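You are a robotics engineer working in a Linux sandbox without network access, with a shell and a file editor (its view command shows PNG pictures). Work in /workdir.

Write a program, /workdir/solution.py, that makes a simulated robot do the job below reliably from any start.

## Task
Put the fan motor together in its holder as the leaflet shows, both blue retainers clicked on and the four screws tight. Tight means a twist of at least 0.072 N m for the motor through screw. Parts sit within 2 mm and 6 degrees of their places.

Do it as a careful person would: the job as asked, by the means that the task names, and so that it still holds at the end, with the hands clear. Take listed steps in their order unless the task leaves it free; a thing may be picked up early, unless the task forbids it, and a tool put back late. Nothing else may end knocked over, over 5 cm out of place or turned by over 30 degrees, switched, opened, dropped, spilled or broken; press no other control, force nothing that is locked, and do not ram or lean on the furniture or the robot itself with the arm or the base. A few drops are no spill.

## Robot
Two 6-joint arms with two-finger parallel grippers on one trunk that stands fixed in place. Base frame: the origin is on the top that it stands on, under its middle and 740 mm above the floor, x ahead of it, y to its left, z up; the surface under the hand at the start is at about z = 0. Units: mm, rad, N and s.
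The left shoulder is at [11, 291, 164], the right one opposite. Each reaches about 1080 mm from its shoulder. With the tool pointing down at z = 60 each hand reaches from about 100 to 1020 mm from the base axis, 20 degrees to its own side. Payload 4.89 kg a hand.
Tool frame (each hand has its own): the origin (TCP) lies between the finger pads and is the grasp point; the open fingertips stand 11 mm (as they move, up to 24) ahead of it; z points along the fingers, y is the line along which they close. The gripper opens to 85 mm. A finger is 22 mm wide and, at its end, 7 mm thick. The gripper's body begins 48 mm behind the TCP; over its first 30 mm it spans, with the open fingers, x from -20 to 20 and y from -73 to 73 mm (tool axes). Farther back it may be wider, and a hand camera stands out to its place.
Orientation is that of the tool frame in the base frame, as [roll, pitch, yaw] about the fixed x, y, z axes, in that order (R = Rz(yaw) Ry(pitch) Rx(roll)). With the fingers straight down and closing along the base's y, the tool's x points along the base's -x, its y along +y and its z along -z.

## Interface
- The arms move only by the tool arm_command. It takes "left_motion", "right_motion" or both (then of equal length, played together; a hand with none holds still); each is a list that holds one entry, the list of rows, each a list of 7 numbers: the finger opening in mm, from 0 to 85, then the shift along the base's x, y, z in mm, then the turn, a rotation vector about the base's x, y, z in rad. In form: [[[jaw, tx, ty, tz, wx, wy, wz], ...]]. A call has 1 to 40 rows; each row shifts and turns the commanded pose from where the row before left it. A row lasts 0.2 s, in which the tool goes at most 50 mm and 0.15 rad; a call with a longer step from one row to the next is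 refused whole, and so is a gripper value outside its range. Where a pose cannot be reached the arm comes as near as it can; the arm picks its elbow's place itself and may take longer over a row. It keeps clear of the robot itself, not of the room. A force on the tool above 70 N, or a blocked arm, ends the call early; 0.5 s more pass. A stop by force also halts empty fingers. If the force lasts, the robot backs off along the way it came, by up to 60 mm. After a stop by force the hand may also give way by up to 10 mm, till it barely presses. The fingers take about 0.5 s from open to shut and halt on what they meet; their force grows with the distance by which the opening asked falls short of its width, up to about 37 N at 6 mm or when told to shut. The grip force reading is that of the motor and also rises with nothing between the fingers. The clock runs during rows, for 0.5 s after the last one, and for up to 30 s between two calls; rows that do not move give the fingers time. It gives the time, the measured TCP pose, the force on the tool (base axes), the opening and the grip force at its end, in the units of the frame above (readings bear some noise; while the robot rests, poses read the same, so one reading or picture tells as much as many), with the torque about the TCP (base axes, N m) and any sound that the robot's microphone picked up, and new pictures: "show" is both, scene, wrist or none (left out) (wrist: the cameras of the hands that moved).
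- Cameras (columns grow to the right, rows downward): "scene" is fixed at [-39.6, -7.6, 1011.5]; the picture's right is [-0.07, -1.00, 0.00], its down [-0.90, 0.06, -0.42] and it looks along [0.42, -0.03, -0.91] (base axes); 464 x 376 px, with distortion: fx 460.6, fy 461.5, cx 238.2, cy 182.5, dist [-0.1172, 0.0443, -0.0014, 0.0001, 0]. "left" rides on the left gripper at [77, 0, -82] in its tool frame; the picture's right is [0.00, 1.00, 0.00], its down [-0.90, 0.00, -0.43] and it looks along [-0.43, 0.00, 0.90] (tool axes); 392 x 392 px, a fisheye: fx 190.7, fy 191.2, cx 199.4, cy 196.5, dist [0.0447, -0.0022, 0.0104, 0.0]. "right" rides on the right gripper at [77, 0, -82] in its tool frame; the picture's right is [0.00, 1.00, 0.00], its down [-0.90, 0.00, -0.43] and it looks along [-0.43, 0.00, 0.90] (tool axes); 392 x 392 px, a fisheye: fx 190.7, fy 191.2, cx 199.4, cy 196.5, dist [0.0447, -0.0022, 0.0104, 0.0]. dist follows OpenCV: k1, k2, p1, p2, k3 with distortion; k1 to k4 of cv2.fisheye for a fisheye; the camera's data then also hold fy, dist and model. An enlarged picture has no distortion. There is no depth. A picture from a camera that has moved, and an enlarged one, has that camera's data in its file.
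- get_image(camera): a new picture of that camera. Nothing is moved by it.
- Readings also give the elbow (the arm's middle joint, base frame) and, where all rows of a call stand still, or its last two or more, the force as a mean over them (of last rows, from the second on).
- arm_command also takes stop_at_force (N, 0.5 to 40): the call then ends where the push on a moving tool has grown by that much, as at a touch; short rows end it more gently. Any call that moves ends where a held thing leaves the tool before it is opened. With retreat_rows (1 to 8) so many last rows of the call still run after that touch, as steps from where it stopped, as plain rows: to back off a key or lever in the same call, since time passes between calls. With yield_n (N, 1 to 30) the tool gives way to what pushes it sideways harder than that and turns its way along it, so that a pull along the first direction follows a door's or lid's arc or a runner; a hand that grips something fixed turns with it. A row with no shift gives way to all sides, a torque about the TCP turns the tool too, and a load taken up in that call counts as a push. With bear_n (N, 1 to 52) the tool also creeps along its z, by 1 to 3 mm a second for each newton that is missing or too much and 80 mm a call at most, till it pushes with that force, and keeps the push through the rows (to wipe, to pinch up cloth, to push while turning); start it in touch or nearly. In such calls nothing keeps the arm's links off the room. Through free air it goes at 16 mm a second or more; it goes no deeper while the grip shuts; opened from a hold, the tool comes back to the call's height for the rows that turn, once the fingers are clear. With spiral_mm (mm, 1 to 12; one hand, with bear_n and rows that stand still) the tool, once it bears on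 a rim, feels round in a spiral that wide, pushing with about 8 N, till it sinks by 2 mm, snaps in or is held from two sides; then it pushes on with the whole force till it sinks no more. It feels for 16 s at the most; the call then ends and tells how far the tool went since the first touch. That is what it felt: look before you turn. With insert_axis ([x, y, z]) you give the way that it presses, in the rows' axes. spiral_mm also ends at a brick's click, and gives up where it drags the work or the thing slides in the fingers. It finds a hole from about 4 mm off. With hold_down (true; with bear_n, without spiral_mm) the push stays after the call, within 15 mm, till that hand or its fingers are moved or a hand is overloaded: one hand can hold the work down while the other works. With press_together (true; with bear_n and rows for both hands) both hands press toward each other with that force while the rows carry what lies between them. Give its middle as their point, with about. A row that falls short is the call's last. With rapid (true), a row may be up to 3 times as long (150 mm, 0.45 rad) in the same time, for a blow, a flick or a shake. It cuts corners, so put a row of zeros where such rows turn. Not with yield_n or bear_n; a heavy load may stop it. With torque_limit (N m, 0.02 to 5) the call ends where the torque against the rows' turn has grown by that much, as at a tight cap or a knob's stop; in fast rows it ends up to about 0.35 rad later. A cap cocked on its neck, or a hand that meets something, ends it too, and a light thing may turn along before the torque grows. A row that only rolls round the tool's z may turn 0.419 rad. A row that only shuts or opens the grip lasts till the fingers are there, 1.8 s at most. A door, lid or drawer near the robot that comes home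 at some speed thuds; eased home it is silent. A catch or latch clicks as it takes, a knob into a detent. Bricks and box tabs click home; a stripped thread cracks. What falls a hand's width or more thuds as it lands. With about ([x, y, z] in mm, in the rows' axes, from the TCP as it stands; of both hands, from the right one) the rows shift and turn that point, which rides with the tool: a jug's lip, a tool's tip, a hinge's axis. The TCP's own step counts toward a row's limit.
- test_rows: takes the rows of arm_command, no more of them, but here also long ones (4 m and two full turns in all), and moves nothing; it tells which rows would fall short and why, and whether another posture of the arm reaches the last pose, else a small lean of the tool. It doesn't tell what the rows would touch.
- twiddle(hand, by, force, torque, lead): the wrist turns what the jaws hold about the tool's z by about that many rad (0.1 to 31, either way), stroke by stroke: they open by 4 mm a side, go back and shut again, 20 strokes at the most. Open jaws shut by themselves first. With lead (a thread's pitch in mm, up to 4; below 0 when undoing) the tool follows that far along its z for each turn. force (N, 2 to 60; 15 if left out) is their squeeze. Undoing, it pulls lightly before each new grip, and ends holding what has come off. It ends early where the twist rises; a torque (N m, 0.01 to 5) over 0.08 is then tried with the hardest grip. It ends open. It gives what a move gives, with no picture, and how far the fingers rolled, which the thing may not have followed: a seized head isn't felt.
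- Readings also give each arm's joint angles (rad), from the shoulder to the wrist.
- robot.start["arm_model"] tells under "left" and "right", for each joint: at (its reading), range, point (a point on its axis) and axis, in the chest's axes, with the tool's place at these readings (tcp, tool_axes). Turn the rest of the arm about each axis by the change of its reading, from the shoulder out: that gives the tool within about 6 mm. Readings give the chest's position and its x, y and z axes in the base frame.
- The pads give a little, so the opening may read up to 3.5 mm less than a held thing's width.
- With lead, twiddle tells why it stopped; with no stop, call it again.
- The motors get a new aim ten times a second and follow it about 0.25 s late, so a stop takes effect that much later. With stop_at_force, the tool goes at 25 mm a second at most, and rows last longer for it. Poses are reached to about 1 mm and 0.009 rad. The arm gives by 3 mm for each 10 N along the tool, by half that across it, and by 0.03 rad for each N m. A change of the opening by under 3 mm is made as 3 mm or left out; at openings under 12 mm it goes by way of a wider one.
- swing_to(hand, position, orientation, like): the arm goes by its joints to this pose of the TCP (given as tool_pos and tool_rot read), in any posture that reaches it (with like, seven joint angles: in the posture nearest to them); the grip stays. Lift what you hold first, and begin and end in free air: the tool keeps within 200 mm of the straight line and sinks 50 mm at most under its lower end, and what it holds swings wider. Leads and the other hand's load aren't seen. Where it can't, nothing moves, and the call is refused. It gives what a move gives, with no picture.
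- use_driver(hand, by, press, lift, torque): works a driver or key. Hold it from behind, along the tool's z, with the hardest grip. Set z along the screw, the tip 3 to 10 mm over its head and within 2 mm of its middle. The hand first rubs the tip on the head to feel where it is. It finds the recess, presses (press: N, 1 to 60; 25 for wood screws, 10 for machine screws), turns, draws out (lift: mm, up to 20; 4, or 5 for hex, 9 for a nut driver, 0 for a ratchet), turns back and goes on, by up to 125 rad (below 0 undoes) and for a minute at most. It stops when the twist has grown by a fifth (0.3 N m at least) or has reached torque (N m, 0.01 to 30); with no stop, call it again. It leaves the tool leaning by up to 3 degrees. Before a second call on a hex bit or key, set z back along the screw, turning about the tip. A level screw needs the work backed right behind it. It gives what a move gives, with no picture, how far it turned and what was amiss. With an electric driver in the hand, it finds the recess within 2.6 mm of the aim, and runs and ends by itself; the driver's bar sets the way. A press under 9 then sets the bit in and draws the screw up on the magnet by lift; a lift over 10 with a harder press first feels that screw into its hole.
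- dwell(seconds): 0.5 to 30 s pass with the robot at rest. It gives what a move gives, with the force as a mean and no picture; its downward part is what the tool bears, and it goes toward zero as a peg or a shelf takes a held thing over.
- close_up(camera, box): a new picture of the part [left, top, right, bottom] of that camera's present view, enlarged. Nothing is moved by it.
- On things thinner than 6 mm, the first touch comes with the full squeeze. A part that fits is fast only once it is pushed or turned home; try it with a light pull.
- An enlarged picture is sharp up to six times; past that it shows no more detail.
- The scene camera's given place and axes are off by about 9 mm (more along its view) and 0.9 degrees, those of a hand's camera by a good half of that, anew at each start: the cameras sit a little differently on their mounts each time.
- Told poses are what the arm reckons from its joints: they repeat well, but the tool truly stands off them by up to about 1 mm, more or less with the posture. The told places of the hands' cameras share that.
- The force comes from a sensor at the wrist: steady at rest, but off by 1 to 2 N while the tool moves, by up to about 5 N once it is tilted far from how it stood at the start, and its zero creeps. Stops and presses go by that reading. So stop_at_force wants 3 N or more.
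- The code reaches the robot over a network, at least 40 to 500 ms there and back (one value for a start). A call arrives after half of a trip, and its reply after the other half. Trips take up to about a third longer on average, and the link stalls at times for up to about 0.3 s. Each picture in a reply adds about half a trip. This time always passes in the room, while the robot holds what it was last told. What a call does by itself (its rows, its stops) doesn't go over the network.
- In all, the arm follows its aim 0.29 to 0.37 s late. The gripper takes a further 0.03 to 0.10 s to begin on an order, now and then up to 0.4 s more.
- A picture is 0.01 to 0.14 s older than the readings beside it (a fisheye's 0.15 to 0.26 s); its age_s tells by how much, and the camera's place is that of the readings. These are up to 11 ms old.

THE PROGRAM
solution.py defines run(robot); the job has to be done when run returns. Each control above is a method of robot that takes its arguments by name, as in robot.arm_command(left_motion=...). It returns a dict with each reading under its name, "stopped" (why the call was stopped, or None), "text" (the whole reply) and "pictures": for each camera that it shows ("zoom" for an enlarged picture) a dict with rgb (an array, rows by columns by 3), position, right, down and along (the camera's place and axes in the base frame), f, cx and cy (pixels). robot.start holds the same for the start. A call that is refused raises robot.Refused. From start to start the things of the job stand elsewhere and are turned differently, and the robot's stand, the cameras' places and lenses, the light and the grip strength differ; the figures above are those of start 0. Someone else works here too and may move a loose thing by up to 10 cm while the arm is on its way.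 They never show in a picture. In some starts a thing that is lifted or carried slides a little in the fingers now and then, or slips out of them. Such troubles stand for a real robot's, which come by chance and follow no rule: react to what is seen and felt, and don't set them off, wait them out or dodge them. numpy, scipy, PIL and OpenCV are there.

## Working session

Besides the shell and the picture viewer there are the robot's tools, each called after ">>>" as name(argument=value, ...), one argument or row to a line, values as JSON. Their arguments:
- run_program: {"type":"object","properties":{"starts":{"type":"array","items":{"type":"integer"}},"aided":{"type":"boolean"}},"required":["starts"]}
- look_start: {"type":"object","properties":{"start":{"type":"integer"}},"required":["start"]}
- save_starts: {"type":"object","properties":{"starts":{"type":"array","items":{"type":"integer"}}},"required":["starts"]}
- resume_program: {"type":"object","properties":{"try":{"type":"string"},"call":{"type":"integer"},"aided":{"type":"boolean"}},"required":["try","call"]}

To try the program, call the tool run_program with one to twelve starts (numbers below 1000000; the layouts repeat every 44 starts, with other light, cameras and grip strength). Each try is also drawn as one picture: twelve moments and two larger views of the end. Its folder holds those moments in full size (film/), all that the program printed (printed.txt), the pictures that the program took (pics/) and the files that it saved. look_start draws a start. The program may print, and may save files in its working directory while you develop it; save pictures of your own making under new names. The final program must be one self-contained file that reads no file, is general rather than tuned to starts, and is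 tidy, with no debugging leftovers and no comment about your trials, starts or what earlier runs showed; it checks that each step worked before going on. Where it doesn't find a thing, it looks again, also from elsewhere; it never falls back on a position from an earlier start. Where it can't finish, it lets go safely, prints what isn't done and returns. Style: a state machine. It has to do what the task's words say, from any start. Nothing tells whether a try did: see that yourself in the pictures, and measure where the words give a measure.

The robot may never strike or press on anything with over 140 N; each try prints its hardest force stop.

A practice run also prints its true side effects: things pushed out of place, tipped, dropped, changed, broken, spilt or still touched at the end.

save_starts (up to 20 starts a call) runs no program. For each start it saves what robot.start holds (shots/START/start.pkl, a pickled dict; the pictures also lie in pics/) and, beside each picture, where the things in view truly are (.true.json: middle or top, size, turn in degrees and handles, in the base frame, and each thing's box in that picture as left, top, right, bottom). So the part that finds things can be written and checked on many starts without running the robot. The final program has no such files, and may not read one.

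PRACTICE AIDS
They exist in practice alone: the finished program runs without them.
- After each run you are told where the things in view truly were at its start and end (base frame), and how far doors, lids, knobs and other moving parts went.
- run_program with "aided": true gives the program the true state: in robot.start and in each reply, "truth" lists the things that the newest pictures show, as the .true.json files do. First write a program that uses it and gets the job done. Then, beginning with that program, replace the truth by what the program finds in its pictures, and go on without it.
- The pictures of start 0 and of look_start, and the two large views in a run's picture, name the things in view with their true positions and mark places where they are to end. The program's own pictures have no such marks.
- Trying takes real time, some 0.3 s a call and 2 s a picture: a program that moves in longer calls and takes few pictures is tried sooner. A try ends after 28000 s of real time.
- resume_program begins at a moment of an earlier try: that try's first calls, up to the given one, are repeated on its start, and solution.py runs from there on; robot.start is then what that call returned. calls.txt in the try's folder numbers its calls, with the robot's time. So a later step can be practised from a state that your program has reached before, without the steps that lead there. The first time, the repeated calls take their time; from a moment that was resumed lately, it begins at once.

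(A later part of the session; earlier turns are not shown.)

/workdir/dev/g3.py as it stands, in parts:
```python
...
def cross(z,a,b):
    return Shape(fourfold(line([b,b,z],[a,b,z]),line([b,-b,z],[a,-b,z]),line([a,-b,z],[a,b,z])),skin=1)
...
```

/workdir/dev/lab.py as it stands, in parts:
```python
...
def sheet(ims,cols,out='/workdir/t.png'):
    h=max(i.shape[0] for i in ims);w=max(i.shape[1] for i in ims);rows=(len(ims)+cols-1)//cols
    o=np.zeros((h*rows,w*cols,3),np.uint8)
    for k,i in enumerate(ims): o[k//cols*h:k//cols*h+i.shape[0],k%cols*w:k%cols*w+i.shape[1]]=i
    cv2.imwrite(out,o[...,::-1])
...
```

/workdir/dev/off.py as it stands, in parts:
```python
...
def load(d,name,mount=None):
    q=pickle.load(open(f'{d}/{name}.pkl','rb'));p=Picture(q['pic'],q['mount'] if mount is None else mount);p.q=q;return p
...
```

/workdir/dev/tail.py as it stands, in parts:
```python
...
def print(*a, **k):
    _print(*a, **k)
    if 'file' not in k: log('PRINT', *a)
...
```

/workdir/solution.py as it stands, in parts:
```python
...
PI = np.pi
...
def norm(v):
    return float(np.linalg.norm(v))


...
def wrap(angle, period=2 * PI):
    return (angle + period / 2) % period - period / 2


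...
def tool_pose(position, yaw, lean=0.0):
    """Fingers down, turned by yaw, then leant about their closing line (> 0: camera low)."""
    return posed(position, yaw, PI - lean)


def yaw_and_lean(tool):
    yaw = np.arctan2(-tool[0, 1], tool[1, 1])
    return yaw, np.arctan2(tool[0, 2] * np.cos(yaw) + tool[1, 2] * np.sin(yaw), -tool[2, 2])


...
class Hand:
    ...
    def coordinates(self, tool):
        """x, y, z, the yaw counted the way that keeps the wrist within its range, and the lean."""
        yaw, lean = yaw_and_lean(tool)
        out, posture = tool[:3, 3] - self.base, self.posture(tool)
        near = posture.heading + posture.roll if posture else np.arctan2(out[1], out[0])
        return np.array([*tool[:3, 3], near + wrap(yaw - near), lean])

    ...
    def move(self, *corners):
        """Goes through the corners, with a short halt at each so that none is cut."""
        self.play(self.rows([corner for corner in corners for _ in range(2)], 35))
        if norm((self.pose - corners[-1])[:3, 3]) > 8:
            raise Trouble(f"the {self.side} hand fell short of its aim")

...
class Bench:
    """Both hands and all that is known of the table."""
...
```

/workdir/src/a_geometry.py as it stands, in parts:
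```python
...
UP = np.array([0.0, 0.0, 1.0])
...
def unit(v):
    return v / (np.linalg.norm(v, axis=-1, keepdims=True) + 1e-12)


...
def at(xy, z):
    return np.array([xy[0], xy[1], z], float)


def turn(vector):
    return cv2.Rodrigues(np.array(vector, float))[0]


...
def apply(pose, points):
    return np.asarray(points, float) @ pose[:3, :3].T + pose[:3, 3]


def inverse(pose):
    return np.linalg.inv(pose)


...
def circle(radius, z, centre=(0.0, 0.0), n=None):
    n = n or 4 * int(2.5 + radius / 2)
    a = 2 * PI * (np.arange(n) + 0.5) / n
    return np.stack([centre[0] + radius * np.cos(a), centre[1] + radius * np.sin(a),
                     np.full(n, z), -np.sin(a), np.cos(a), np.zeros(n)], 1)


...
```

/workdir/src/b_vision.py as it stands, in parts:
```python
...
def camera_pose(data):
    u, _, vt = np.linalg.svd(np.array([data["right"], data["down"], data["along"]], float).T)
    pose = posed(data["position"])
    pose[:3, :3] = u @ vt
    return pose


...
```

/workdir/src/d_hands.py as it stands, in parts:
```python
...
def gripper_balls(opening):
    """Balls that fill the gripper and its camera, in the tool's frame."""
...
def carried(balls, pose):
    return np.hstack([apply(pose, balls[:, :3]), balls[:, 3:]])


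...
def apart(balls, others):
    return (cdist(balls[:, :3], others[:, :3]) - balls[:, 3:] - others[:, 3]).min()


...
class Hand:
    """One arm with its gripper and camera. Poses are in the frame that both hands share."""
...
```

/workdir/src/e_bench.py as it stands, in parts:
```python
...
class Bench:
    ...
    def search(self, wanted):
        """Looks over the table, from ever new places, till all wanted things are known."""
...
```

```bash
cd /workdir && W=200 ./lg 023_start0 176 188 a;  W=200 ./lg 023_start1 172 192 a; for s in 0 3 4 6 7; do echo "--- $s"; grep -m1 -B7 "can't be brought" runs/023_start$s/log.txt | cut -c1-220; done
```

```text
 176  371.5   measure retainer 0.78 tint [-0.04 -0.   -0.02]
 176  371.5 sighted retainer foot [321.16 -24.94  45.88] mid [321.15 -24.93  51.38] yaw -0.1 tilt 0.1 sc 0.78 miss [ 0.27  0.22 -0.12] | TRUE [321.0, -25.0, 52.0] yaw -115.0 tilt 0 z [46.0, 57.0] d=[ 
 176  371.5 == STATE CLICK 3 retainer cpu 27
 177  374.1    . arm r 2  [321.1 -24.3 109.2] F [0.2 0.1 0. ] w 11.5 g 0.2   
 178  375.6    . arm r 2  [320.7 -25.5 109.3] F [ 0.1  0.2 -0.3] w 12.0 g 0.1   
 179  378.0    . arm r 6 {'stop_at_force': 5} [321.1 -25.4  85.7] F [0.1 0.4 0.1] w 11.5 g 0.0   
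 180  379.5    . arm r 2  [321.2 -24.3  84.4] F [0.1 0.2 0.4] w 12.0 g 0.1   
 181  381.1    . arm r 2  [321.1 -24.9  84.4] F [0.3 0.3 0.2] w 12.0 g 0.1   
 182  383.4    . arm r 6 {'stop_at_force': 5} [320.3 -25.2  81.5] F [-0.1  0.2  0.8] w 11.5 g 0.0 TOUCH  
 183  385.7    . arm r 6 {'bear_n': 15} [320.4 -24.8  81.1] F [-3.7 -2.8 16.2] w 12.0 g 0.8   
 184  388.1    . arm r 6 {'bear_n': 25} [320.6 -25.1  80.9] F [-5.2 -2.3 24. ] w 12.4 g 1.6   
 185  390.5    . arm r 6 {'bear_n': 35} [320.1 -24.9  80.1] F [-7.4 -5.5 34.6] w 10.3 g 7.5  snap 
 186  392.0    . arm r 3  [320.7 -25.7  95.4] F [ 0.   0.  -0.3] w 12.0 g 0.0 the held thing left the tool  
 186  392.0 PRINT click: the right hand was stopped: stopped in row 3 (right hand): the held thing left the tool; the commanded pose is now the measured one
 186  392.0 == STATE RECOVER 3 retainer cpu 27
 187  393.8    . arm r 2  [320.3 -25.7  95.8] F [ 0.  -0.1 -0.3] w 20.0 g 0.0   
 188  395.4    . arm r 2  [321.1 -25.7 108.5] F [ 0.5 -0.1 -0.1] w 20.0 g 0.1   
 188  395.4 == STATE CONFIRM 3 retainer cpu 27
 172  300.9    . arm r 2  [270.2 -26.   73.1] F [-0.4 -0.9  0. ] w 38.5 g 0.1   
 173  302.5    . arm r 4  [269.8 -26.4 107.1] F [ 0.1 -1.  -0.6] w 38.5 g 0.0   
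 173  302.5 == STATE CONFIRM 3 retainer cpu 26
 175  305.2    . arm r 8  [269.1 -25.1 109. ] F [ 0.  -0.7 -0.3] w 38.5 g 0.0   
 178  310.4    . arm r 20  [269.3 -26.8 109.7] F [-0.1 -0.7 -0.4] w 38.5 g 0.0   
 179  310.4   measure retainer 0.79 tint [-0.05 -0.02 -0.03]
 179  310.4 sighted retainer foot [269.97 -25.09  46.27] mid [269.99 -25.11  51.77] yaw -0.2 tilt 0.3 sc 0.79 miss [0.68 0.77 0.27] | TRUE [271.0, -25.0, 52.0] yaw 39.0 tilt 0 z [46.0, 57.0] d=[-1.01 
 179  310.4 == STATE CLICK 3 retainer cpu 26
 180  312.4    . arm r 2  [269.3 -26.8 109.7] F [-0.1 -0.5 -0.2] w 11.7 g 0.0   
 181  313.6    . arm r 2  [269.5 -25.7 109.6] F [-0.3 -1.2 -0.1] w 11.7 g 0.0   
 182  315.8    . arm r 7 {'stop_at_force': 5} [269.9 -25.6  86.3] F [-0.3 -0.9  0.2] w 11.7 g 0.1   
 183  317.1    . arm r 2  [268.8 -26.1  84.4] F [-0.2 -1.  -0.1] w 11.7 g 0.1   
 184  318.3    . arm r 2  [269.8 -25.9  84.4] F [-0.4 -0.6  0. ] w 11.7 g 0.1   
 185  320.3    . arm r 6 {'stop_at_force': 5} [269.9 -25.6  80.7] F [-0.2 -0.9  0.3] w 11.7 g 0.1 TOUCH  
 186  322.3    . arm r 6 {'bear_n': 15} [270.  -25.4  80.3] F [-3.4 -3.7 16.5] w 11.7 g 1.0   
 187  324.3    . arm r 6 {'bear_n': 25} [270.1 -25.5  80.2] F [-4.1 -3.  24.4] w 11.7 g 1.0   
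 188  326.4    . arm r 6 {'bear_n': 35} [269.5 -25.2  79.1] F [-6.8 -7.4 35.7] w 12.3 g 4.2  snap 
 189  328.0    . arm r 4  [269.5 -25.9  97.2] F [-0.3 -0.9 -0.2] w 11.7 g 0.1   
 189  328.0 == STATE CONFIRM 3 retainer cpu 26
 191  330.6    . arm r 8  [269.4 -25.8 110. ] F [-0.1 -0.7 -1.1] w 11.7 g 0.0   
--- 0
 259  457.5   test right row 5: the arm would meet the other arm; short by 33.0 mm and 0.0 rad; no clear posture reaches the last pose from here; it does with the tool turned 
 260  457.5   test right row 4: the arm would meet the other arm; short by 69.0 mm and 0.0 rad; no clear posture reaches the last pose from here; it does with the tool turned 
 261  457.5   test right row 4: the arm would meet the other arm; short by 62.0 mm and 0.0 rad; no clear posture reaches the last pose from here; it does with the tool turned 
 262  457.5   test right row 5: the arm would meet the other arm; short by 34.0 mm and 0.0 rad; no clear posture reaches the last pose from here; it does with the tool turned 
 263  457.5   test right row 5: the arm would meet the other arm; short by 33.0 mm and 0.0 rad; no clear posture reaches the last pose from here; it does with the tool turned 
 264  457.5   test right row 4: the arm would meet the other arm; short by 69.0 mm and 0.0 rad; no clear posture reaches the last pose from here; it does with the tool turned 
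 265  457.5   test right row 4: the arm would meet the other arm; short by 62.0 mm and 0.0 rad; no clear posture reaches the last pose from here; it does with the tool turned 
 265  457.5 PRINT place: the washer can't be brought to its place
--- 3
 184  374.4    . arm l 9 {'stop_at_force': 5} [ 176.2 -206.1   38.4] F [-0.5 -0.1 -0.1] w 38.6 g 0.0   
 185  376.9    . arm l 8 {'stop_at_force': 4} [ 176.  -206.2   27.1] F [-0.4  0.1  0.2] w 38.6 g 0.0   
 186  378.4    . arm l 2  [ 176.  -206.2   27.1] F [-0.5  0.1  0.7] w 30.0 g 44.9   
 187  380.6    . arm l 7  [ 175.7 -206.2   75.7] F [ 0.1  0.2 -0.6] w 30.0 g 44.5   
 187  380.6   nominal [-0.47  0.   27.1 ]
 188  380.6 load left in tool [-0.69  0.26 27.12] retainer foot [ 176.05 -206.03   48.58] mid [ 176.05 -206.03   54.08] yaw -0.1 tilt 0.0 sc 0.71 | TRUE [176.0, -206.0, 54.0] yaw 48.0 tilt 0 z [49.0, 59.0] d=[ 0.05 -0.03
 188  380.6 == STATE PLACE 3 retainer cpu 30
 188  380.6 PRINT place: the retainer can't be brought to its place
--- 4
 396  679.2   test right row 1: the arm would meet the other arm; short by 13.0 mm and 0.0 rad; another posture of the arm reaches the last pose)
 397  679.2   test right row 1: the arm would meet the other arm; short by 13.0 mm and 0.0 rad; another posture of the arm reaches the last pose)
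 398  679.2   test right row 1: the arm would meet the other arm; short by 13.0 mm and 0.0 rad; another posture of the arm reaches the last pose)
 399  679.2   test right row 1: the arm would meet the other arm; short by 13.0 mm and 0.0 rad; another posture of the arm reaches the last pose)
 400  679.2   test right row 1: the arm would meet the other arm; short by 13.0 mm and 0.0 rad; another posture of the arm reaches the last pose)
 401  679.2   test right row 1: the arm would meet the other arm; short by 13.0 mm and 0.0 rad; another posture of the arm reaches the last pose)
 402  679.2   test right row 1: the arm would meet the other arm; short by 13.0 mm and 0.0 rad; another posture of the arm reaches the last pose)
 402  679.2 PRINT put_aside: the front end shield can't be brought to its place
--- 6
 202  393.5    . arm l 16 {'stop_at_force': 4} [ 197.5 -283.9   23.8] F [-0.1 -0.4  1.8] w 22.8 g 0.0 TOUCH  
 203  394.8    . arm l 2  [ 197.5 -284.    24.9] F [-0.3 -0.8  0.3] w 22.8 g 0.1   
 204  396.5    . arm l 2  [ 197.5 -284.1   24.9] F [-0.3  0.   0.5] w 16.1 g 18.3   
 205  398.8    . arm l 7  [ 197.4 -283.6   83.9] F [-0.6 -0.2  0.6] w 16.1 g 18.3   
 205  398.8   nominal [-0.07  0.   24.9 ]
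 206  398.8 load left in tool [-0.12 -0.12 24.88] washer foot [ 197.48 -282.98   59.02] mid [ 197.48 -282.98   61.02] yaw 30.0 tilt 0.1 sc 0.92 | TRUE [197.0, -283.0, 61.0] yaw -113.0 tilt 0 z [59.0, 63.0] d=[0.48 0.02 0
 206  398.8 == STATE PLACE 4 washer cpu 29
 206  398.8 PRINT place: the washer can't be brought to its place
--- 7
 359  642.9    . arm l 9 {'stop_at_force': 5} [ 179.5 -218.2   40.6] F [-0.1  0.8  1.1] w 24.1 g 0.0   
 360  645.4    . arm l 8 {'stop_at_force': 4} [ 179.3 -217.7   29.5] F [-0.3  0.9  1. ] w 24.1 g 0.2   
 361  646.8    . arm l 2  [ 179.3 -217.7   29.5] F [-0.5  1.2  1.1] w 13.6 g 48.5   
 362  649.1    . arm l 7  [ 179.7 -217.4   84.8] F [0.  1.1 0.9] w 13.6 g 47.5   
 362  649.1   nominal [-0.27  0.   29.5 ]
 363  649.1 load left in tool [-0.37 -0.21 29.5 ] sleeve foot [ 179.89 -216.53   55.3 ] mid [ 179.89 -216.53   60.3 ] yaw 59.9 tilt 0.0 sc 0.88 | TRUE [180.0, -218.0, 60.0] yaw -34.0 tilt 0 z [55.0, 65.0] d=[-0.11  1.47 
 363  649.1 == STATE PLACE 7 sleeve cpu 38
 363  649.1 PRINT place: the sleeve can't be brought to its place
```

```bash
cd /workdir && grep -B3 "forearm" runs/023_start11/log.txt | grep -v STATE | cut -c1-200 | head -14; grep -m2 -B4 "arm was blocked" runs/023_start6/log.txt | cut -c1-220; ls runs/023_start11/film
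```

```text
 683 1346.2   measure rotor 0.67 tint [ 0.03  0.01 -0.36]
 683 1346.2 sighted rotor foot [319.23  75.74   8.13] mid [319.48  75.78  86.13] yaw -0.0 tilt 0.2 sc 0.67 miss [0.03 0.37 0.13] | TRUE [320.0, 76.0, 86.0] yaw 89.0 tilt 0 z [8.0, 164.0] d=[-0.52 -0.2
 685 1351.8    . arm r 26  [ 394.4 -288.5  259. ] F [ 0.1 -0.9 -1. ] w 23.6 g 0.2 the arm was blocked (forearm on something outside)  
 685 1351.8 PRINT pick: the right hand was stopped: stopped in row 18 (right hand): the arm was blocked (forearm on something outside); the commanded pose is now the measured one
--
 693 1367.3 sighted rotor foot [319.59  75.9    9.13] mid [319.58  75.77  87.13] yaw -0.0 tilt 0.1 sc 0.62 miss [0.13 0.36 1.13] | TRUE [320.0, 76.0, 86.0] yaw 89.0 tilt 0 z [8.0, 164.0] d=[-0.42 -0.2
 695 1376.9    . arm r 40  [ 393.6 -274.6  285. ] F [ 0.1  0.4 -0.9] w 23.6 g 0.0   
 696 1379.2    . arm r 17  [ 396.5 -285.2  284.4] F [ 0.1  0.3 -1. ] w 23.6 g 0.1 the arm was blocked (forearm on something outside)  
 696 1379.2 PRINT pick: the right hand was stopped: stopped in row 5 (right hand): the arm was blocked (forearm on something outside); the commanded pose is now the measured one
--
 704 1394.9   measure rotor 0.39 tint [ 0.04  0.03 -0.69]
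 704 1394.9 sighted rotor foot [321.85  74.46   9.07] mid [321.61  74.2   87.07] yaw -0.0 tilt 0.3 sc 0.39 miss [ 2.16 -1.2   1.07] | TRUE [320.0, 76.0, 86.0] yaw 89.0 tilt 0 z [8.0, 164.0] d=[ 1.61 -
 706 1402.3    . arm r 39  [ 384.9 -247.8  285.1] F [-0.8  0.1 -1.4] w 23.6 g 0.0 the arm was blocked (forearm on something outside)  
 706 1402.3 PRINT pick: the right hand was stopped: stopped in row 27 (right hand): the arm was blocked (forearm on something outside); the commanded pose is now the measured one
 410  800.0    . arm l 20  [269.6 -76.3 209.5] F [-0.9 -0.8  0.8] w 22.8 g 0.0   
 411  800.0   measure rotor 0.86 tint [-0.02  0.02 -0.1 ]
 411  800.0 sighted rotor foot [270.25 -73.7    8.49] mid [270.32 -73.62  86.49] yaw -0.0 tilt 0.1 sc 0.86 miss [0.88 1.67 0.49] | TRUE [270.0, -74.0, 86.0] yaw 90.0 tilt 0 z [8.0, 164.0] d=[0.32 0.38 0.49]
 411  800.0 == STATE PICK 9 front end shield cpu 41
 413  806.2    . arm l 34  [259.3 140.9 439.4] F [-0.7 -0.6  0. ] w 37.9 g 0.1 the arm was blocked  
 413  806.2 PRINT pick: the left hand was stopped: stopped in row 24 (left hand): the arm was blocked; the commanded pose is now the measured one
00_0s.png
01_35s.png
02_113s.png
03_169s.png
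04_247s.png
05_341s.png
06_529s.png
07_725s.png
08_895s.png
09_1046s.png
10_1321s.png
11_1486s.png
```

View /workdir/runs/023_start11/film.png

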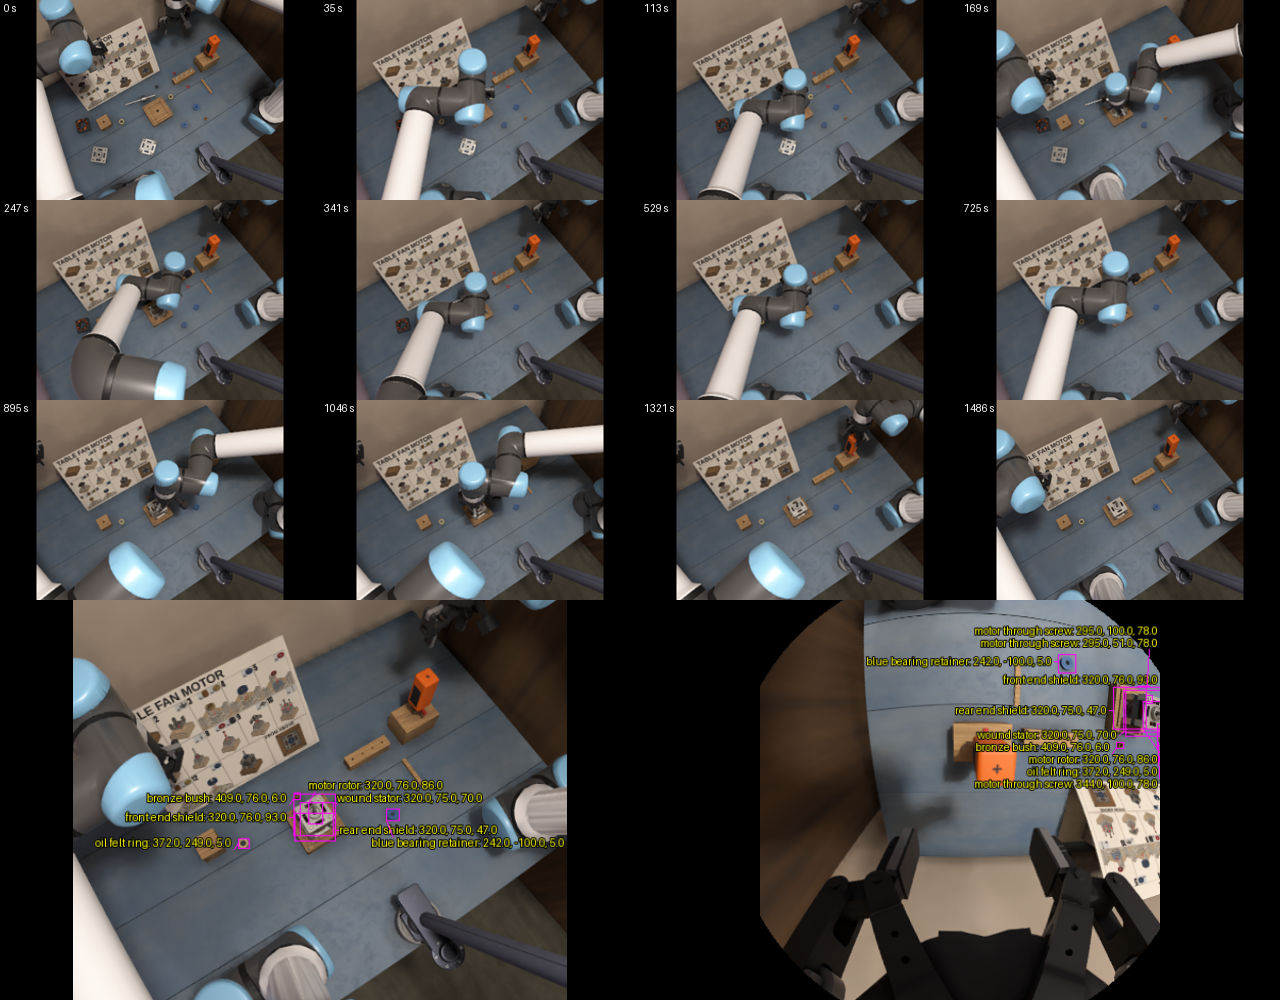

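```bash
cd /workdir && W=150 ./lg 023_start0 196 300 a | grep -v "nominal\|measure" | awk '/test/{n++; if(n>3)next} !/test/{n=0} {print}' | head -50; echo; W=170 ./lg 023_start4 340 402 a | grep -v "nominal\|measure" | awk '/test/{n++; if(n>3)next} !/test/{n=0} {print}' | tail -28
```

```text
 197  420.1    . arm r 29  [ 600.7 -130.2  450.1] F [-0.1  0.   0.3] w 20.0 g 0.0   
 199  425.1    . arm r 17  [ 440.1 -310.3  340. ] F [-0.1 -0.2 -0.1] w 20.0 g 0.1   
 200  425.1   test left  row 10: the arm would meet the other arm; short by 51.0 mm and 0.0 rad; another posture of the arm reaches the last pose)
 202  430.9    . arm r 17  [ 599.4 -130.3  449.8] F [ 0.1 -0.1 -0.1] w 20.0 g 0.1   
 204  437.3    . arm l 24  [ 182.5 -195.6   83.9] F [-0.9  0.3 -0.2] w 23.2 g 0.1   
 204  437.3 grasp left [ 184.24 -194.82   24.95] [-0.  0.] held [ 0.    0.   24.95] 
 205  437.3 examined washer foot [ 183.62 -193.25    0.  ] mid [ 183.62 -193.25    2.  ] yaw 0.0 tilt 0.0 sc 0.88 | TRUE [183.0, -193.0, 2.0] yaw -98.
 206  437.3   test right row 5: the arm would meet the other arm; short by 60.0 mm and 0.0 rad; no clear posture reaches the last pose from here; it d
 207  437.3   test right row 5: the arm would meet the other arm; short by 62.0 mm and 0.0 rad; no clear posture reaches the last pose from here; it d
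 208  437.3   test right row 2: the arm would meet the other arm; short by 4.0 mm and 0.0 rad; no clear posture reaches the last pose from here; it do
 211  444.2    . arm l 8  [ 182.5 -193.    85. ] F [-1.  -0.1  0.1] w 23.2 g 0.2   
 211  444.2 grasp left [ 183.62 -193.25   24.95] [-0.  0.] held [ 0.    0.   24.95] 
 212  447.6    . arm l 11 {'stop_at_force': 5} [ 182.6 -193.    34.2] F [-0.3 -0.3  0.2] w 23.2 g 0.1   
 213  451.5    . arm l 15 {'stop_at_force': 4} [ 182.6 -193.    24.3] F [-0.6  0.7  0.9] w 23.2 g 0.1 TOUCH  
 214  453.0    . arm l 2  [ 182.7 -193.    25.2] F [0.  0.4 0.3] w 23.2 g 0.1   
 215  455.0    . arm l 2  [ 182.7 -193.    25.2] F [ 0.4 -0.2  0.4] w 15.6 g 17.4   
 216  457.5    . arm l 7  [ 182.8 -192.8   84.8] F [-0.3  0.3 -0.6] w 15.6 g 17.7   
 217  457.5 load left in tool [-0.22  0.06 25.19] washer foot [ 183.72 -192.74   59.61] mid [ 183.72 -192.73   61.61] yaw -0.3 tilt 0.1 sc 0.89 | TRUE
 217  457.5 == STATE PLACE 4 washer cpu 28
 218  457.5   test right row 5: the arm would meet the other arm; short by 34.0 mm and 0.0 rad; no clear posture reaches the last pose from here; it d
 219  457.5   test right row 5: the arm would meet the other arm; short by 33.0 mm and 0.0 rad; no clear posture reaches the last pose from here; it d
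 220  457.5   test right row 4: the arm would meet the other arm; short by 69.0 mm and 0.0 rad; no clear posture reaches the last pose from here; it d
 265  457.5 PRINT place: the washer can't be brought to its place
 265  457.5 == STATE RECOVER 4 washer cpu 34
 266  490.3    . arm l 2  [ 182.8 -192.7   84.7] F [-0.4  0.1 -0.4] w 15.6 g 17.4   
 266  490.3 == STATE PLACE 4 washer cpu 34
 267  490.3   test right row 5: the arm would meet the other arm; short by 34.0 mm and 0.0 rad; no clear posture reaches the last pose from here; it d
 268  490.3   test right row 5: the arm would meet the other arm; short by 33.0 mm and 0.0 rad; no clear posture reaches the last pose from here; it d
 269  490.3   test right row 4: the arm would meet the other arm; short by 71.0 mm and 0.0 rad; no clear posture reaches the last pose from here; it d

 366  641.4    . arm r 20  [319.8  24.5 209.5] F [-0.2  0.5 -0.9] w 22.8 g 0.0   
 367  641.4 sighted washer foot [320.38  25.2   91.31] mid [320.37  25.19  93.31] yaw -0.3 tilt 0.3 sc 0.63 miss [0.3  0.7  0.31] | TRUE [320.0, 26.0, 93.0] yaw -95.0 til
 367  641.4 == STATE FIND 9 front end shield cpu 34
 369  644.1    . arm r 8  [319.8  24.5 209.4] F [-0.3  1.  -1.1] w 22.8 g 0.0   
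 372  653.2    . arm r 40  [319.7  24.5 209.5] F [-0.2 -0.4 -0.8] w 22.8 g 0.0   
 373  654.8    . arm r 4  [319.7  24.5 209.5] F [-0.2  0.5 -0.5] w 22.8 g 0.1   
 374  654.8 sighted rotor foot [319.87  25.01   7.99] mid [320.12  24.99  85.99] yaw 0.0 tilt 0.2 sc 0.88 miss [ 0.9   0.71 -0.01] | TRUE [320.0, 25.0, 86.0] yaw 90.0 til
 374  654.8 == STATE PICK 9 front end shield cpu 35
 376  659.7    . arm l 17  [599.4 130.3 450.2] F [0.1 0.2 0.2] w 22.4 g 0.0   
 377  659.7   test right row 5: the arm would meet the other arm; short by 8.0 mm and 0.017 rad; another posture of the arm reaches the last pose)
 378  659.7   test right row 5: the arm would meet the other arm; short by 6.0 mm and 0.0 rad; another posture of the arm reaches the last pose)
 379  659.7   test right row 6: the arm would meet the other arm; short by 5.0 mm and 0.0 rad; another posture of the arm reaches the last pose)
 382  668.6    . arm r 36  [139.4 242.8  86.4] F [-0.6 -0.4  0.4] w 38.0 g 0.0   
 382  668.6 grasp right [138.35 244.58  52.1 ] [105.87  15.  ] held [ 9.66  0.   51.35] INDIRECT
 383  668.6 examined front end shield foot [137.58 249.96   0.  ] mid [137.58 249.96  17.5 ] yaw 15.8 tilt 0.0 sc 0.71 | TRUE [137.0, 250.0, 18.0] yaw 16.0 tilt 0 z [0.0,
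 385  671.6    . arm r 8  [138.1 246.7  86.2] F [-0.5  0.1 -0.7] w 38.0 g 0.0   
 385  671.6 grasp right [138.66 246.15  52.1 ] [105.85  15.  ] held [ 9.66  0.   51.35] INDIRECT
 386  673.2    . arm r 4 {'stop_at_force': 5} [138.9 245.7  66.5] F [-0.8  0.2  0. ] w 38.0 g 0.0   
 387  676.0    . arm r 10 {'stop_at_force': 4} [139.  246.1  52. ] F [-1.1  0.8 -0.4] w 38.0 g 0.1   
 388  677.4    . arm r 2  [138.9 246.1  51.9] F [-0.9 -0.4  0.2] w 28.9 g 36.4   
 389  679.2    . arm r 5  [138.8 245.7  86.2] F [-0.6 -0.3 -1.8] w 28.9 g 36.5   
 390  679.2 load right in tool [ 9.03 -0.21 51.26] front end shield foot [137.53 250.19  34.36] mid [137.59 250.16  51.86] yaw 106.2 tilt 0.2 sc 0.81 | TRUE [137.0, 250.0
 390  679.2 == STATE PUT_ASIDE 9 front end shield cpu 36
 391  679.2   test right row 1: the arm would meet the other arm; short by 13.0 mm and 0.0 rad; another posture of the arm reaches the last pose)
 392  679.2   test right row 1: the arm would meet the other arm; short by 13.0 mm and 0.0 rad; another posture of the arm reaches the last pose)
 393  679.2   test right row 1: the arm would meet the other arm; short by 13.0 mm and 0.0 rad; another posture of the arm reaches the last pose)
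 402  679.2 PRINT put_aside: the front end shield can't be brought to its place
 402  679.2 == STATE RECOVER 9 front end shield cpu 37
```

```bash
cd /workdir && cat > /tmp/w.py <<'E'
exec(open('/workdir/dev/lab.py').read())
ims=[]
for n,hy,hx in ((0,-25,320),(11,75,320),(6,-75,270)):
    S=pickle.load(open(f'/workdir/shots/{n}/start.pkl','rb'))
    for side in ('left','right'):
        c=S['pictures'][side];im=cv2.resize(np.uint8(c['rgb']),None,fx=1.1,fy=1.1)
        cam=camera_pose(c)
        def pr(P):
            v=apply(inverse(cam),P);r=np.hypot(v[:,0],v[:,1]);a=np.arctan2(r,v[:,2]);a=a*(1+sum(k*a**(2*i+2) for i,k in enumerate(c['dist'])))
            return (np.array([c['cx'],c['cy']])+c['f']*a[:,None]*v[:,:2]/r[:,None])*1.1
        for a,b,col in (([-100,hy+625,0],[hx+430,hy+625,0],(255,0,0)),([-100,hy-625,0],[hx+430,hy-625,0],(255,0,0)),([hx+430,hy-625,0],[hx+430,hy+625,0],(0,255,0))):
            for u in pr(np.linspace(a,b,40)):
                cv2.circle(im,(int(u[0]),int(u[1])),1,col,-1)
        ims.append(im)
sheet(ims[0::2]+ims[1::2],3)
E
OMP_NUM_THREADS=1 python /tmp/w.py
```

```text
(no output)
```

View /workdir/t.png

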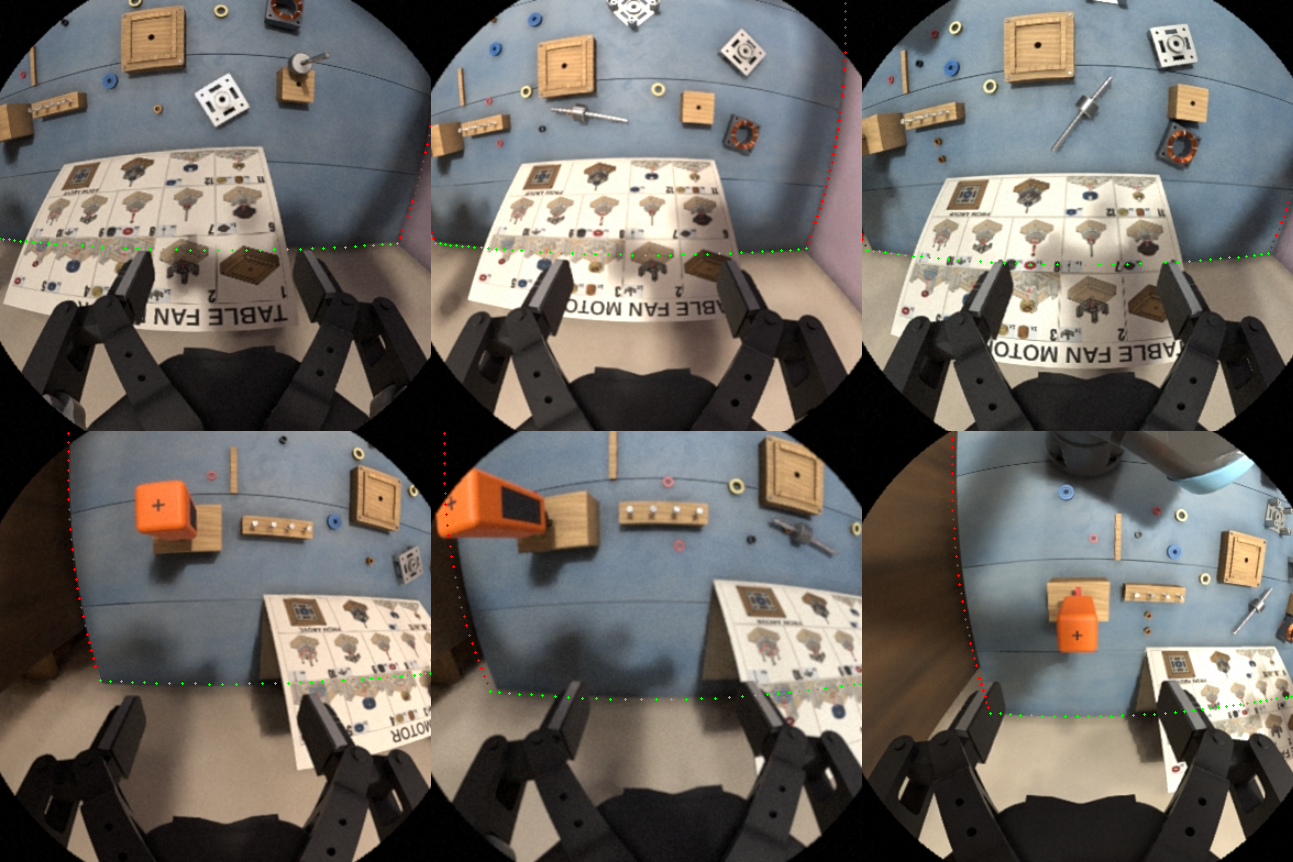

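```bash
cd /workdir && cat runs/02[23]_start*/log.txt | grep "  test " | sed 's/.*row [0-9]*: //; s/; short.*//' | sort | uniq -c; cat dev/base0.py | head -60; python - <<'E'
import pickle,numpy as np
np.set_printoptions(precision=1,suppress=True)
S=pickle.load(open('/workdir/shots/0/start.pkl','rb'))
for k,v in S['arm_model']['left'].items(): print(k,np.array(v).round(2).tolist())
E
```

```text
    547 the arm would meet the other arm
      9 the arm would meet the robot's body
import numpy as np, cv2, pickle, time
from PIL import Image
from scipy.spatial.transform import Rotation as Rot
np.set_printoptions(precision=2,suppress=True,linewidth=200)
LOG=open('log.txt','w')
def log(*a): print(*a,file=LOG,flush=True)
def down(yaw): return Rot.from_euler('z',yaw).as_matrix()@np.diag([-1.,1,-1])
class Arm:
    def __init__(s,robot,side):
        s.robot=robot;s.side=side;s.r=robot.start;s.jaw=85
        if side+'_gripper_width' in s.r and s.r[side+'_gripper_width']<80: s.jaw=0
    @property
    def p(s): return np.array(s.r[s.side+'_tool_pos'],float)
    @property
    def R(s): return Rot.from_euler('xyz',s.r[s.side+'_tool_rot']).as_matrix()
    @property
    def F(s): return np.array(s.r[s.side+'_ft_force'],float)
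    @property
    def w(s): return s.r[s.side+'_gripper_width']
    def cmd(s,rows,**k):
        s.r=s.robot.arm_command(**{s.side+'_motion':[[[float(x) for x in r] for r in rows]]},**k)
        if s.r['stopped']: log('STOP',s.r['stopped'])
        return s.r
    def go(s,p,R=None,jaw=None,step=40,hold=0,**k):
        if jaw is not None: s.jaw=jaw
        d=np.array(p,float)-s.p
        w=np.zeros(3) if R is None else Rot.from_matrix(R@s.R.T).as_rotvec()
        n=int(max(1,np.ceil(np.linalg.norm(d)/step),np.ceil(np.linalg.norm(w)/0.14)))
        rows=[[s.jaw,*(d/n),*(w/n)]]*n+[[s.jaw,0,0,0,0,0,0]]*hold
        while rows:
            s.cmd(rows[:40],**k);rows=rows[40:]
            if s.r['stopped']: break
        return s.r
    def grip(s,jaw,**k):
        s.jaw=jaw
        return s.cmd([[jaw,0,0,0,0,0,0]]*2,**k)
    def st(s,t=''):
        log(t,s.side,'t',s.r['clock'],'p',s.p,'rot',s.r[s.side+'_tool_rot'],'F',s.F,'T',s.r[s.side+'_wrist_torque'],'w',s.w,'gf',s.r[s.side+'_grip_force'])
    def zoom(s,P,half,name):
        R=s.R;c=s.p+R@[77,0,-82]
        ax=np.array([[0,1,0],[-0.9024,0,-0.4309],[-0.4309,0,0.9024]])@R.T
        v=ax@(np.array(P,float)-c)
        r=np.hypot(v[0],v[1]);th=np.arctan2(r,v[2]);k=191*th*(1+0.045*th*th)/max(r,1e-6)
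        u=199.4+k*v[0];vv=196.5+k*v[1]
        h=max(33,191*half/np.linalg.norm(v))
        box=[int(max(0,u-h)),int(max(0,vv-h)),int(min(392,u+h)),int(min(392,vv+h))]
        z=s.robot.close_up(camera=s.side,box=box)
        pic=z['pictures']['zoom']
        Image.fromarray(pic['rgb']).save(name+'.png')
        pickle.dump(dict(pic=pic,p=s.p,R=s.R,box=box,P=P,truth=z.get('truth')),open(name+'.pkl','wb'))
        return pic
    def look(s,P,yaw,h,half,name):
        s.go([s.p[0],s.p[1],max(s.p[2],180)])
        s.go([P[0],P[1],max(s.p[2],180)],down(yaw))
        s.go([P[0],P[1],h],down(yaw),hold=2)
        s.st(name)
        return s.zoom(P,half,name)
at [0.36, 0.21, 0.0, 1.43, 1.64, 1.57, 0.36]
range [[-2.97, 2.97], [-1.66, 1.95], [0.0, 0.0], [0.03, 2.86], [-1.15, 4.76], [-2.97, 2.97], [-3.05, 3.05]]
point [[60.0, 420.0, 0.0], [11.2, 290.9, 0.0], [11.2, 290.9, 0.0], [139.1, 382.6, 416.0], [504.9, 244.3, 389.0], [459.9, 125.5, 389.0], [553.4, 90.0, 289.0]]
axis [[0.0, 0.0, -1.0], [0.35, 0.94, 0.0], [0.0, 0.0, 0.0], [0.35, 0.94, 0.0], [-0.35, -0.94, 0.0], [0.94, -0.35, 0.0], [0.0, 0.0, 1.0]]Traceback (most recent call last):
  File "<stdin>", line 4, in <module>
numpy._core._exceptions._UFuncOutputCastingError: Cannot cast ufunc 'multiply' output from dtype('float64') to dtype('bool') with casting rule 'same_kind'
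```

```bash
cd /workdir && cat > dev/x_self.py <<'E'

import pickle
def run(robot):
    b=Bench(robot);L,Rr=b.hands[1],b.hands[-1]
    Rr.jaw=L.jaw=38.0
    Rr.move(tool_pose([440,-310,340],0));L.move(tool_pose([350,60,250],-0.3))
    rng=np.random.default_rng(0);out=[]
    for i in range(750):
        k='ABC'[min(i%5//2,2)]
        lo,hi={'A':([40,-460,25],[260,-150,200]),'B':([40,130,25],[260,480,140]),'C':([0,-150,25],[130,150,120])}[k]
        for _ in range(200):
            goal=tool_pose(rng.uniform(lo,hi),rng.uniform(-PI,PI),rng.choice([0,0,.26,-.26,.52,-.52,.78,-.78]))
            wrist=goal[:3,3]-242*goal[:3,2];o=(wrist-L.base)[:2]
            if norm(o)>150 and abs(wrap(yaw_and_lean(goal)[0]-np.arctan2(o[1],o[0])-np.arcsin(134/norm(o))))<2.8 and norm(o)<880: break
        a,c=L.coordinates(L.pose),L.coordinates(goal)
        vs=np.linspace(a,c,41);poses=[tool_pose(v[:3],*v[3:]) for v in vs]
        rows=[[38.0,*map(float,(q-p)[:3,3]),*map(float,Rotation.from_matrix(q[:3,:3]@p[:3,:3].T).as_rotvec())] for p,q in zip(poses,poses[1:])]
        try: t=robot.test_rows(left_motion=[rows])['text']
        except robot.Refused as e: t='REF '+str(e)
        out.append((k,vs,t))
    pickle.dump(out,open('self.pkl','wb'))
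E
cat src/[a-e]_*.py dev/x_self.py > solution.py
```

```text
(no output)
```

>>> run_program(
  starts=[0],
  aided=true,
)

```text
start 0: the program ran to its end; ended at 403 s after 752 calls; force stops 0; side effects: none; picture: runs/024_start0/film.png
truly, at the start (base frame, mm): rear end shield middle [160.0, -6.0, 17.0], turned 100.0 degrees; wound stator middle [261.0, 200.0, 21.0], turned 173.0 degrees; front end shield middle [437.0, 94.0, 18.0], turned 31.0 degrees; motor rotor middle [377.0, 213.0, 78.0], turned 143.0 degrees; black spacer sleeve middle [234.0, -220.0, 5.0], turned 45.0 degrees; oil felt ring middle [229.0, -64.0, 5.0], turned -110.0 degrees; bronze bush middle [165.0, -142.0, 6.0], turned -128.0 degrees; red thrust washer middle [183.0, -193.0, 2.0], turned -98.0 degrees; oil felt ring middle [267.0, 92.0, 5.0], turned 158.0 degrees; bronze bush middle [448.0, -21.0, 6.0], turned 33.0 degrees; red thrust washer middle [315.0, -348.0, 2.0], turned -104.0 degrees; blue bearing retainer middle [156.0, -300.0, 5.0], turned 89.0 degrees; blue bearing retainer middle [382.0, -115.0, 5.0], turned -115.0 degrees; motor through screw middle [410.0, -190.0, 30.0], turned -90.0 degrees; motor through screw middle [410.0, -220.0, 30.0], turned -90.0 degrees; motor through screw middle [410.0, -250.0, 30.0], turned -90.0 degrees
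truly, at the end (base frame, mm): rear end shield middle [160.0, -6.0, 17.0], turned 100.0 degrees; wound stator middle [261.0, 200.0, 21.0], turned 173.0 degrees; front end shield middle [437.0, 94.0, 18.0], turned 31.0 degrees; motor rotor middle [377.0, 213.0, 78.0], turned 143.0 degrees; black spacer sleeve middle [234.0, -220.0, 5.0], turned 45.0 degrees; oil felt ring middle [229.0, -64.0, 5.0], turned -110.0 degrees; bronze bush middle [165.0, -142.0, 6.0], turned -128.0 degrees; red thrust washer middle [183.0, -193.0, 2.0], turned -98.0 degrees; oil felt ring middle [267.0, 92.0, 5.0], turned 158.0 degrees; bronze bush middle [448.0, -21.0, 6.0], turned 33.0 degrees; red thrust washer middle [315.0, -348.0, 2.0], turned -104.0 degrees; blue bearing retainer middle [156.0, -300.0, 5.0], turned 89.0 degrees; blue bearing retainer middle [382.0, -115.0, 5.0], turned -115.0 degrees; motor through screw middle [410.0, -190.0, 30.0], turned -90.0 degrees; motor through screw middle [410.0, -220.0, 30.0], turned -90.0 degrees; motor through screw middle [410.0, -250.0, 30.0], turned -90.0 degrees
```

```bash
cd /workdir; cat > /tmp/s1.py <<'E'
exec(open('/workdir/dev/lab.py').read())
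import re,collections
D=pickle.load(open('/workdir/runs/024_start0/self.pkl','rb'))
print([t[:420] for k,v,t in D if 'short' in t][:2],[t for k,v,t in D if 'short' not in t][:1])
C=collections.Counter()
for k,vs,t in D:
    m=re.search(r'row (\d+): ([^;]*); short by ([\d.]+) mm and ([\d.]+) rad',t)
    C[k,m.group(2) if m else 'ok']+=1
for c in sorted(C.items()): print(c)
E
python /tmp/s1.py
```

```text
['left hand would fall short: row 39, 40 (row 39: the arm would meet the other arm; short by 13.0 mm and 0.07 rad; no clear posture reaches the last pose from here; it does with the tool turned by [-0.209, 0.175, 0.0] rad about the base axes)', 'left hand would fall short: row 32, 33, 34, 35, 36, 37, 38, 39, 40 (row 32: the arm would meet the other arm; short by 3.0 mm and 0.017 rad; no clear posture reaches the last pose from here; it does with the tool turned by [0.157, 0.419, 0.262] rad about the base axes)'] ['every row is in reach']
(('A', 'ok'), 89)
(('A', 'the arm would meet the other arm'), 205)
(('A', "the arm would meet the robot's body"), 6)
(('B', 'joint 6 at its end (1 is at the shoulder)'), 6)
(('B', 'ok'), 149)
(('B', "the arm would meet the robot's body"), 145)
(('C', 'ok'), 78)
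(('C', 'the arm would meet the other arm'), 5)
(('C', "the arm would meet the robot's body"), 67)
```

```bash
cd /workdir && cat > /tmp/s2.py <<'E'
exec(open('/workdir/dev/lab.py').read())
import re,collections
class R: start=pickle.load(open('/workdir/shots/0/start.pkl','rb'))
D=pickle.load(open('/workdir/runs/024_start0/self.pkl','rb'))
L,Rr=Hand(R,'left'),Hand(R,'right')
G=gripper_balls(38)
def links(h,tool):
    wrist = tool[:3, 3] - 242 * tool[:3, 2];out = (wrist - h.base)[:2]
    heading = np.arctan2(out[1], out[0]) + h.outward * np.arcsin(min(134 / norm(out),1))
    ahead, left = turn([0, 0, heading]).T[:2];inward = -h.outward * left
    knuckle = wrist - 100 * unit(np.cross(tool[:3, 2], left))
    x, z = (knuckle - h.base) @ ahead, knuckle[2] - h.base[2];length = np.hypot(x, z)
    rise = np.arctan2(z, x) + np.arccos(np.clip((425 ** 2 + length ** 2 - 392 ** 2) / (2 * 425 * length),-1,1))
    elbow = h.base + 425 * (np.cos(rise) * ahead + np.sin(rise) * UP)
    up=np.linspace(h.base, elbow, 15) + 138 * inward;fore=np.linspace(elbow + 7 * inward, knuckle - 127 * inward, 15)
    return dict(up=up,fore=fore,wr=np.array([knuckle-127*inward,knuckle-63*inward,knuckle,(knuckle+wrist)/2,wrist]),length=length,out=norm(out),rise=rise,heading=heading,
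       j5=np.arccos(np.clip(tool[:3,2]@left,-1,1)),base=np.linspace(at(h.base,0),h.base,6),sh=np.linspace(h.base,h.base+138*inward,5))
def B(p,r): return np.hstack([p,np.full((len(p),1),r)])
O=links(Rr,tool_pose([440,-310,340],0))
post=np.linspace([0,0,0],[0,0,900],46)
def feats(v):
    tool=tool_pose(v[:3],*v[3:]);l=links(L,tool);g=carried(G,tool)
    f={'length':l['length'],'out':l['out'],'rise':np.degrees(l['rise'])}
    for n,m in (('g',g),('w',B(l['wr'],0)),('f',B(l['fore'],0))):
        for n2,o in (('Oup',np.vstack([O['up'],O['sh']])),('Obase',O['base']),('Ofw',np.vstack([O['fore'],O['wr']])),('post',post))+((('up',np.vstack([l['up'],l['sh']])),('base',l['base'])) if n!='f' else ()):
            f[n+'-'+n2]=apart(m,B(o,0))
    return f
good=[];bad=[]
for k,vs,t in D:
    m=re.search(r'row (\d+): ([^;]*); short by ([\d.]+) mm and ([\d.]+) rad',t)
    n=int(m.group(1)) if m else 41
    for j in sorted({n-1,max(n-2,0),max(n-4,0),max(n-7,0)}): good.append(feats(vs[j]))
    if m and 'joint' not in m.group(2): bad.append((k,m.group(2),feats(vs[n]),vs[n]))
pickle.dump((good,bad),open('/tmp/gb.pkl','wb'))
keys=list(good[0])
for key in keys:
    g=np.array([f[key] for f in good]);b=np.array([f[2][key] for f in bad])
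    print('%9s good min/1%%/5%%'%key,np.percentile(g,[0,1,5]).round(),' bad 0/5/15/30/50',np.percentile(b,[0,5,15,30,50]).round())
E
OMP_NUM_THREADS=1 python /tmp/s2.py
```

```text
   length good min/1%/5% [142. 155. 172.]  bad 0/5/15/30/50 [124. 144. 166. 234. 464.]
      out good min/1%/5% [170. 199. 218.]  bad 0/5/15/30/50 [156. 197. 216. 252. 547.]
     rise good min/1%/5% [25. 39. 51.]  bad 0/5/15/30/50 [28. 49. 58. 65. 73.]
    g-Oup good min/1%/5% [41. 67. 79.]  bad 0/5/15/30/50 [ 31.  60.  66.  74. 103.]
  g-Obase good min/1%/5% [ 79. 106. 149.]  bad 0/5/15/30/50 [ 74. 122. 155. 188. 227.]
    g-Ofw good min/1%/5% [142. 171. 209.]  bad 0/5/15/30/50 [140. 211. 249. 284. 366.]
   g-post good min/1%/5% [-13.   7.  31.]  bad 0/5/15/30/50 [-23.   3.  69. 159. 201.]
     g-up good min/1%/5% [55. 71. 88.]  bad 0/5/15/30/50 [ 48.  61.  76. 148. 390.]
   g-base good min/1%/5% [ 75.  95. 125.]  bad 0/5/15/30/50 [ 65.  92. 126. 191. 473.]
    w-Oup good min/1%/5% [ 92. 118. 150.]  bad 0/5/15/30/50 [ 76. 112. 145. 174. 229.]
  w-Obase good min/1%/5% [184. 219. 278.]  bad 0/5/15/30/50 [173. 254. 288. 322. 367.]
    w-Ofw good min/1%/5% [140. 174. 214.]  bad 0/5/15/30/50 [137. 211. 250. 287. 379.]
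   w-post good min/1%/5% [ 4. 23. 60.]  bad 0/5/15/30/50 [  7.  23.  87. 161. 217.]
     w-up good min/1%/5% [131. 143. 159.]  bad 0/5/15/30/50 [114. 132. 153. 213. 367.]
   w-base good min/1%/5% [143. 155. 172.]  bad 0/5/15/30/50 [124. 144. 166. 234. 465.]
    f-Oup good min/1%/5% [214. 249. 285.]  bad 0/5/15/30/50 [205. 247. 286. 313. 364.]
  f-Obase good min/1%/5% [288. 347. 402.]  bad 0/5/15/30/50 [296. 373. 417. 450. 497.]
    f-Ofw good min/1%/5% [149. 205. 255.]  bad 0/5/15/30/50 [145. 235. 285. 334. 443.]
   f-post good min/1%/5% [106. 139. 172.]  bad 0/5/15/30/50 [ 98. 139. 169. 192. 220.]
```

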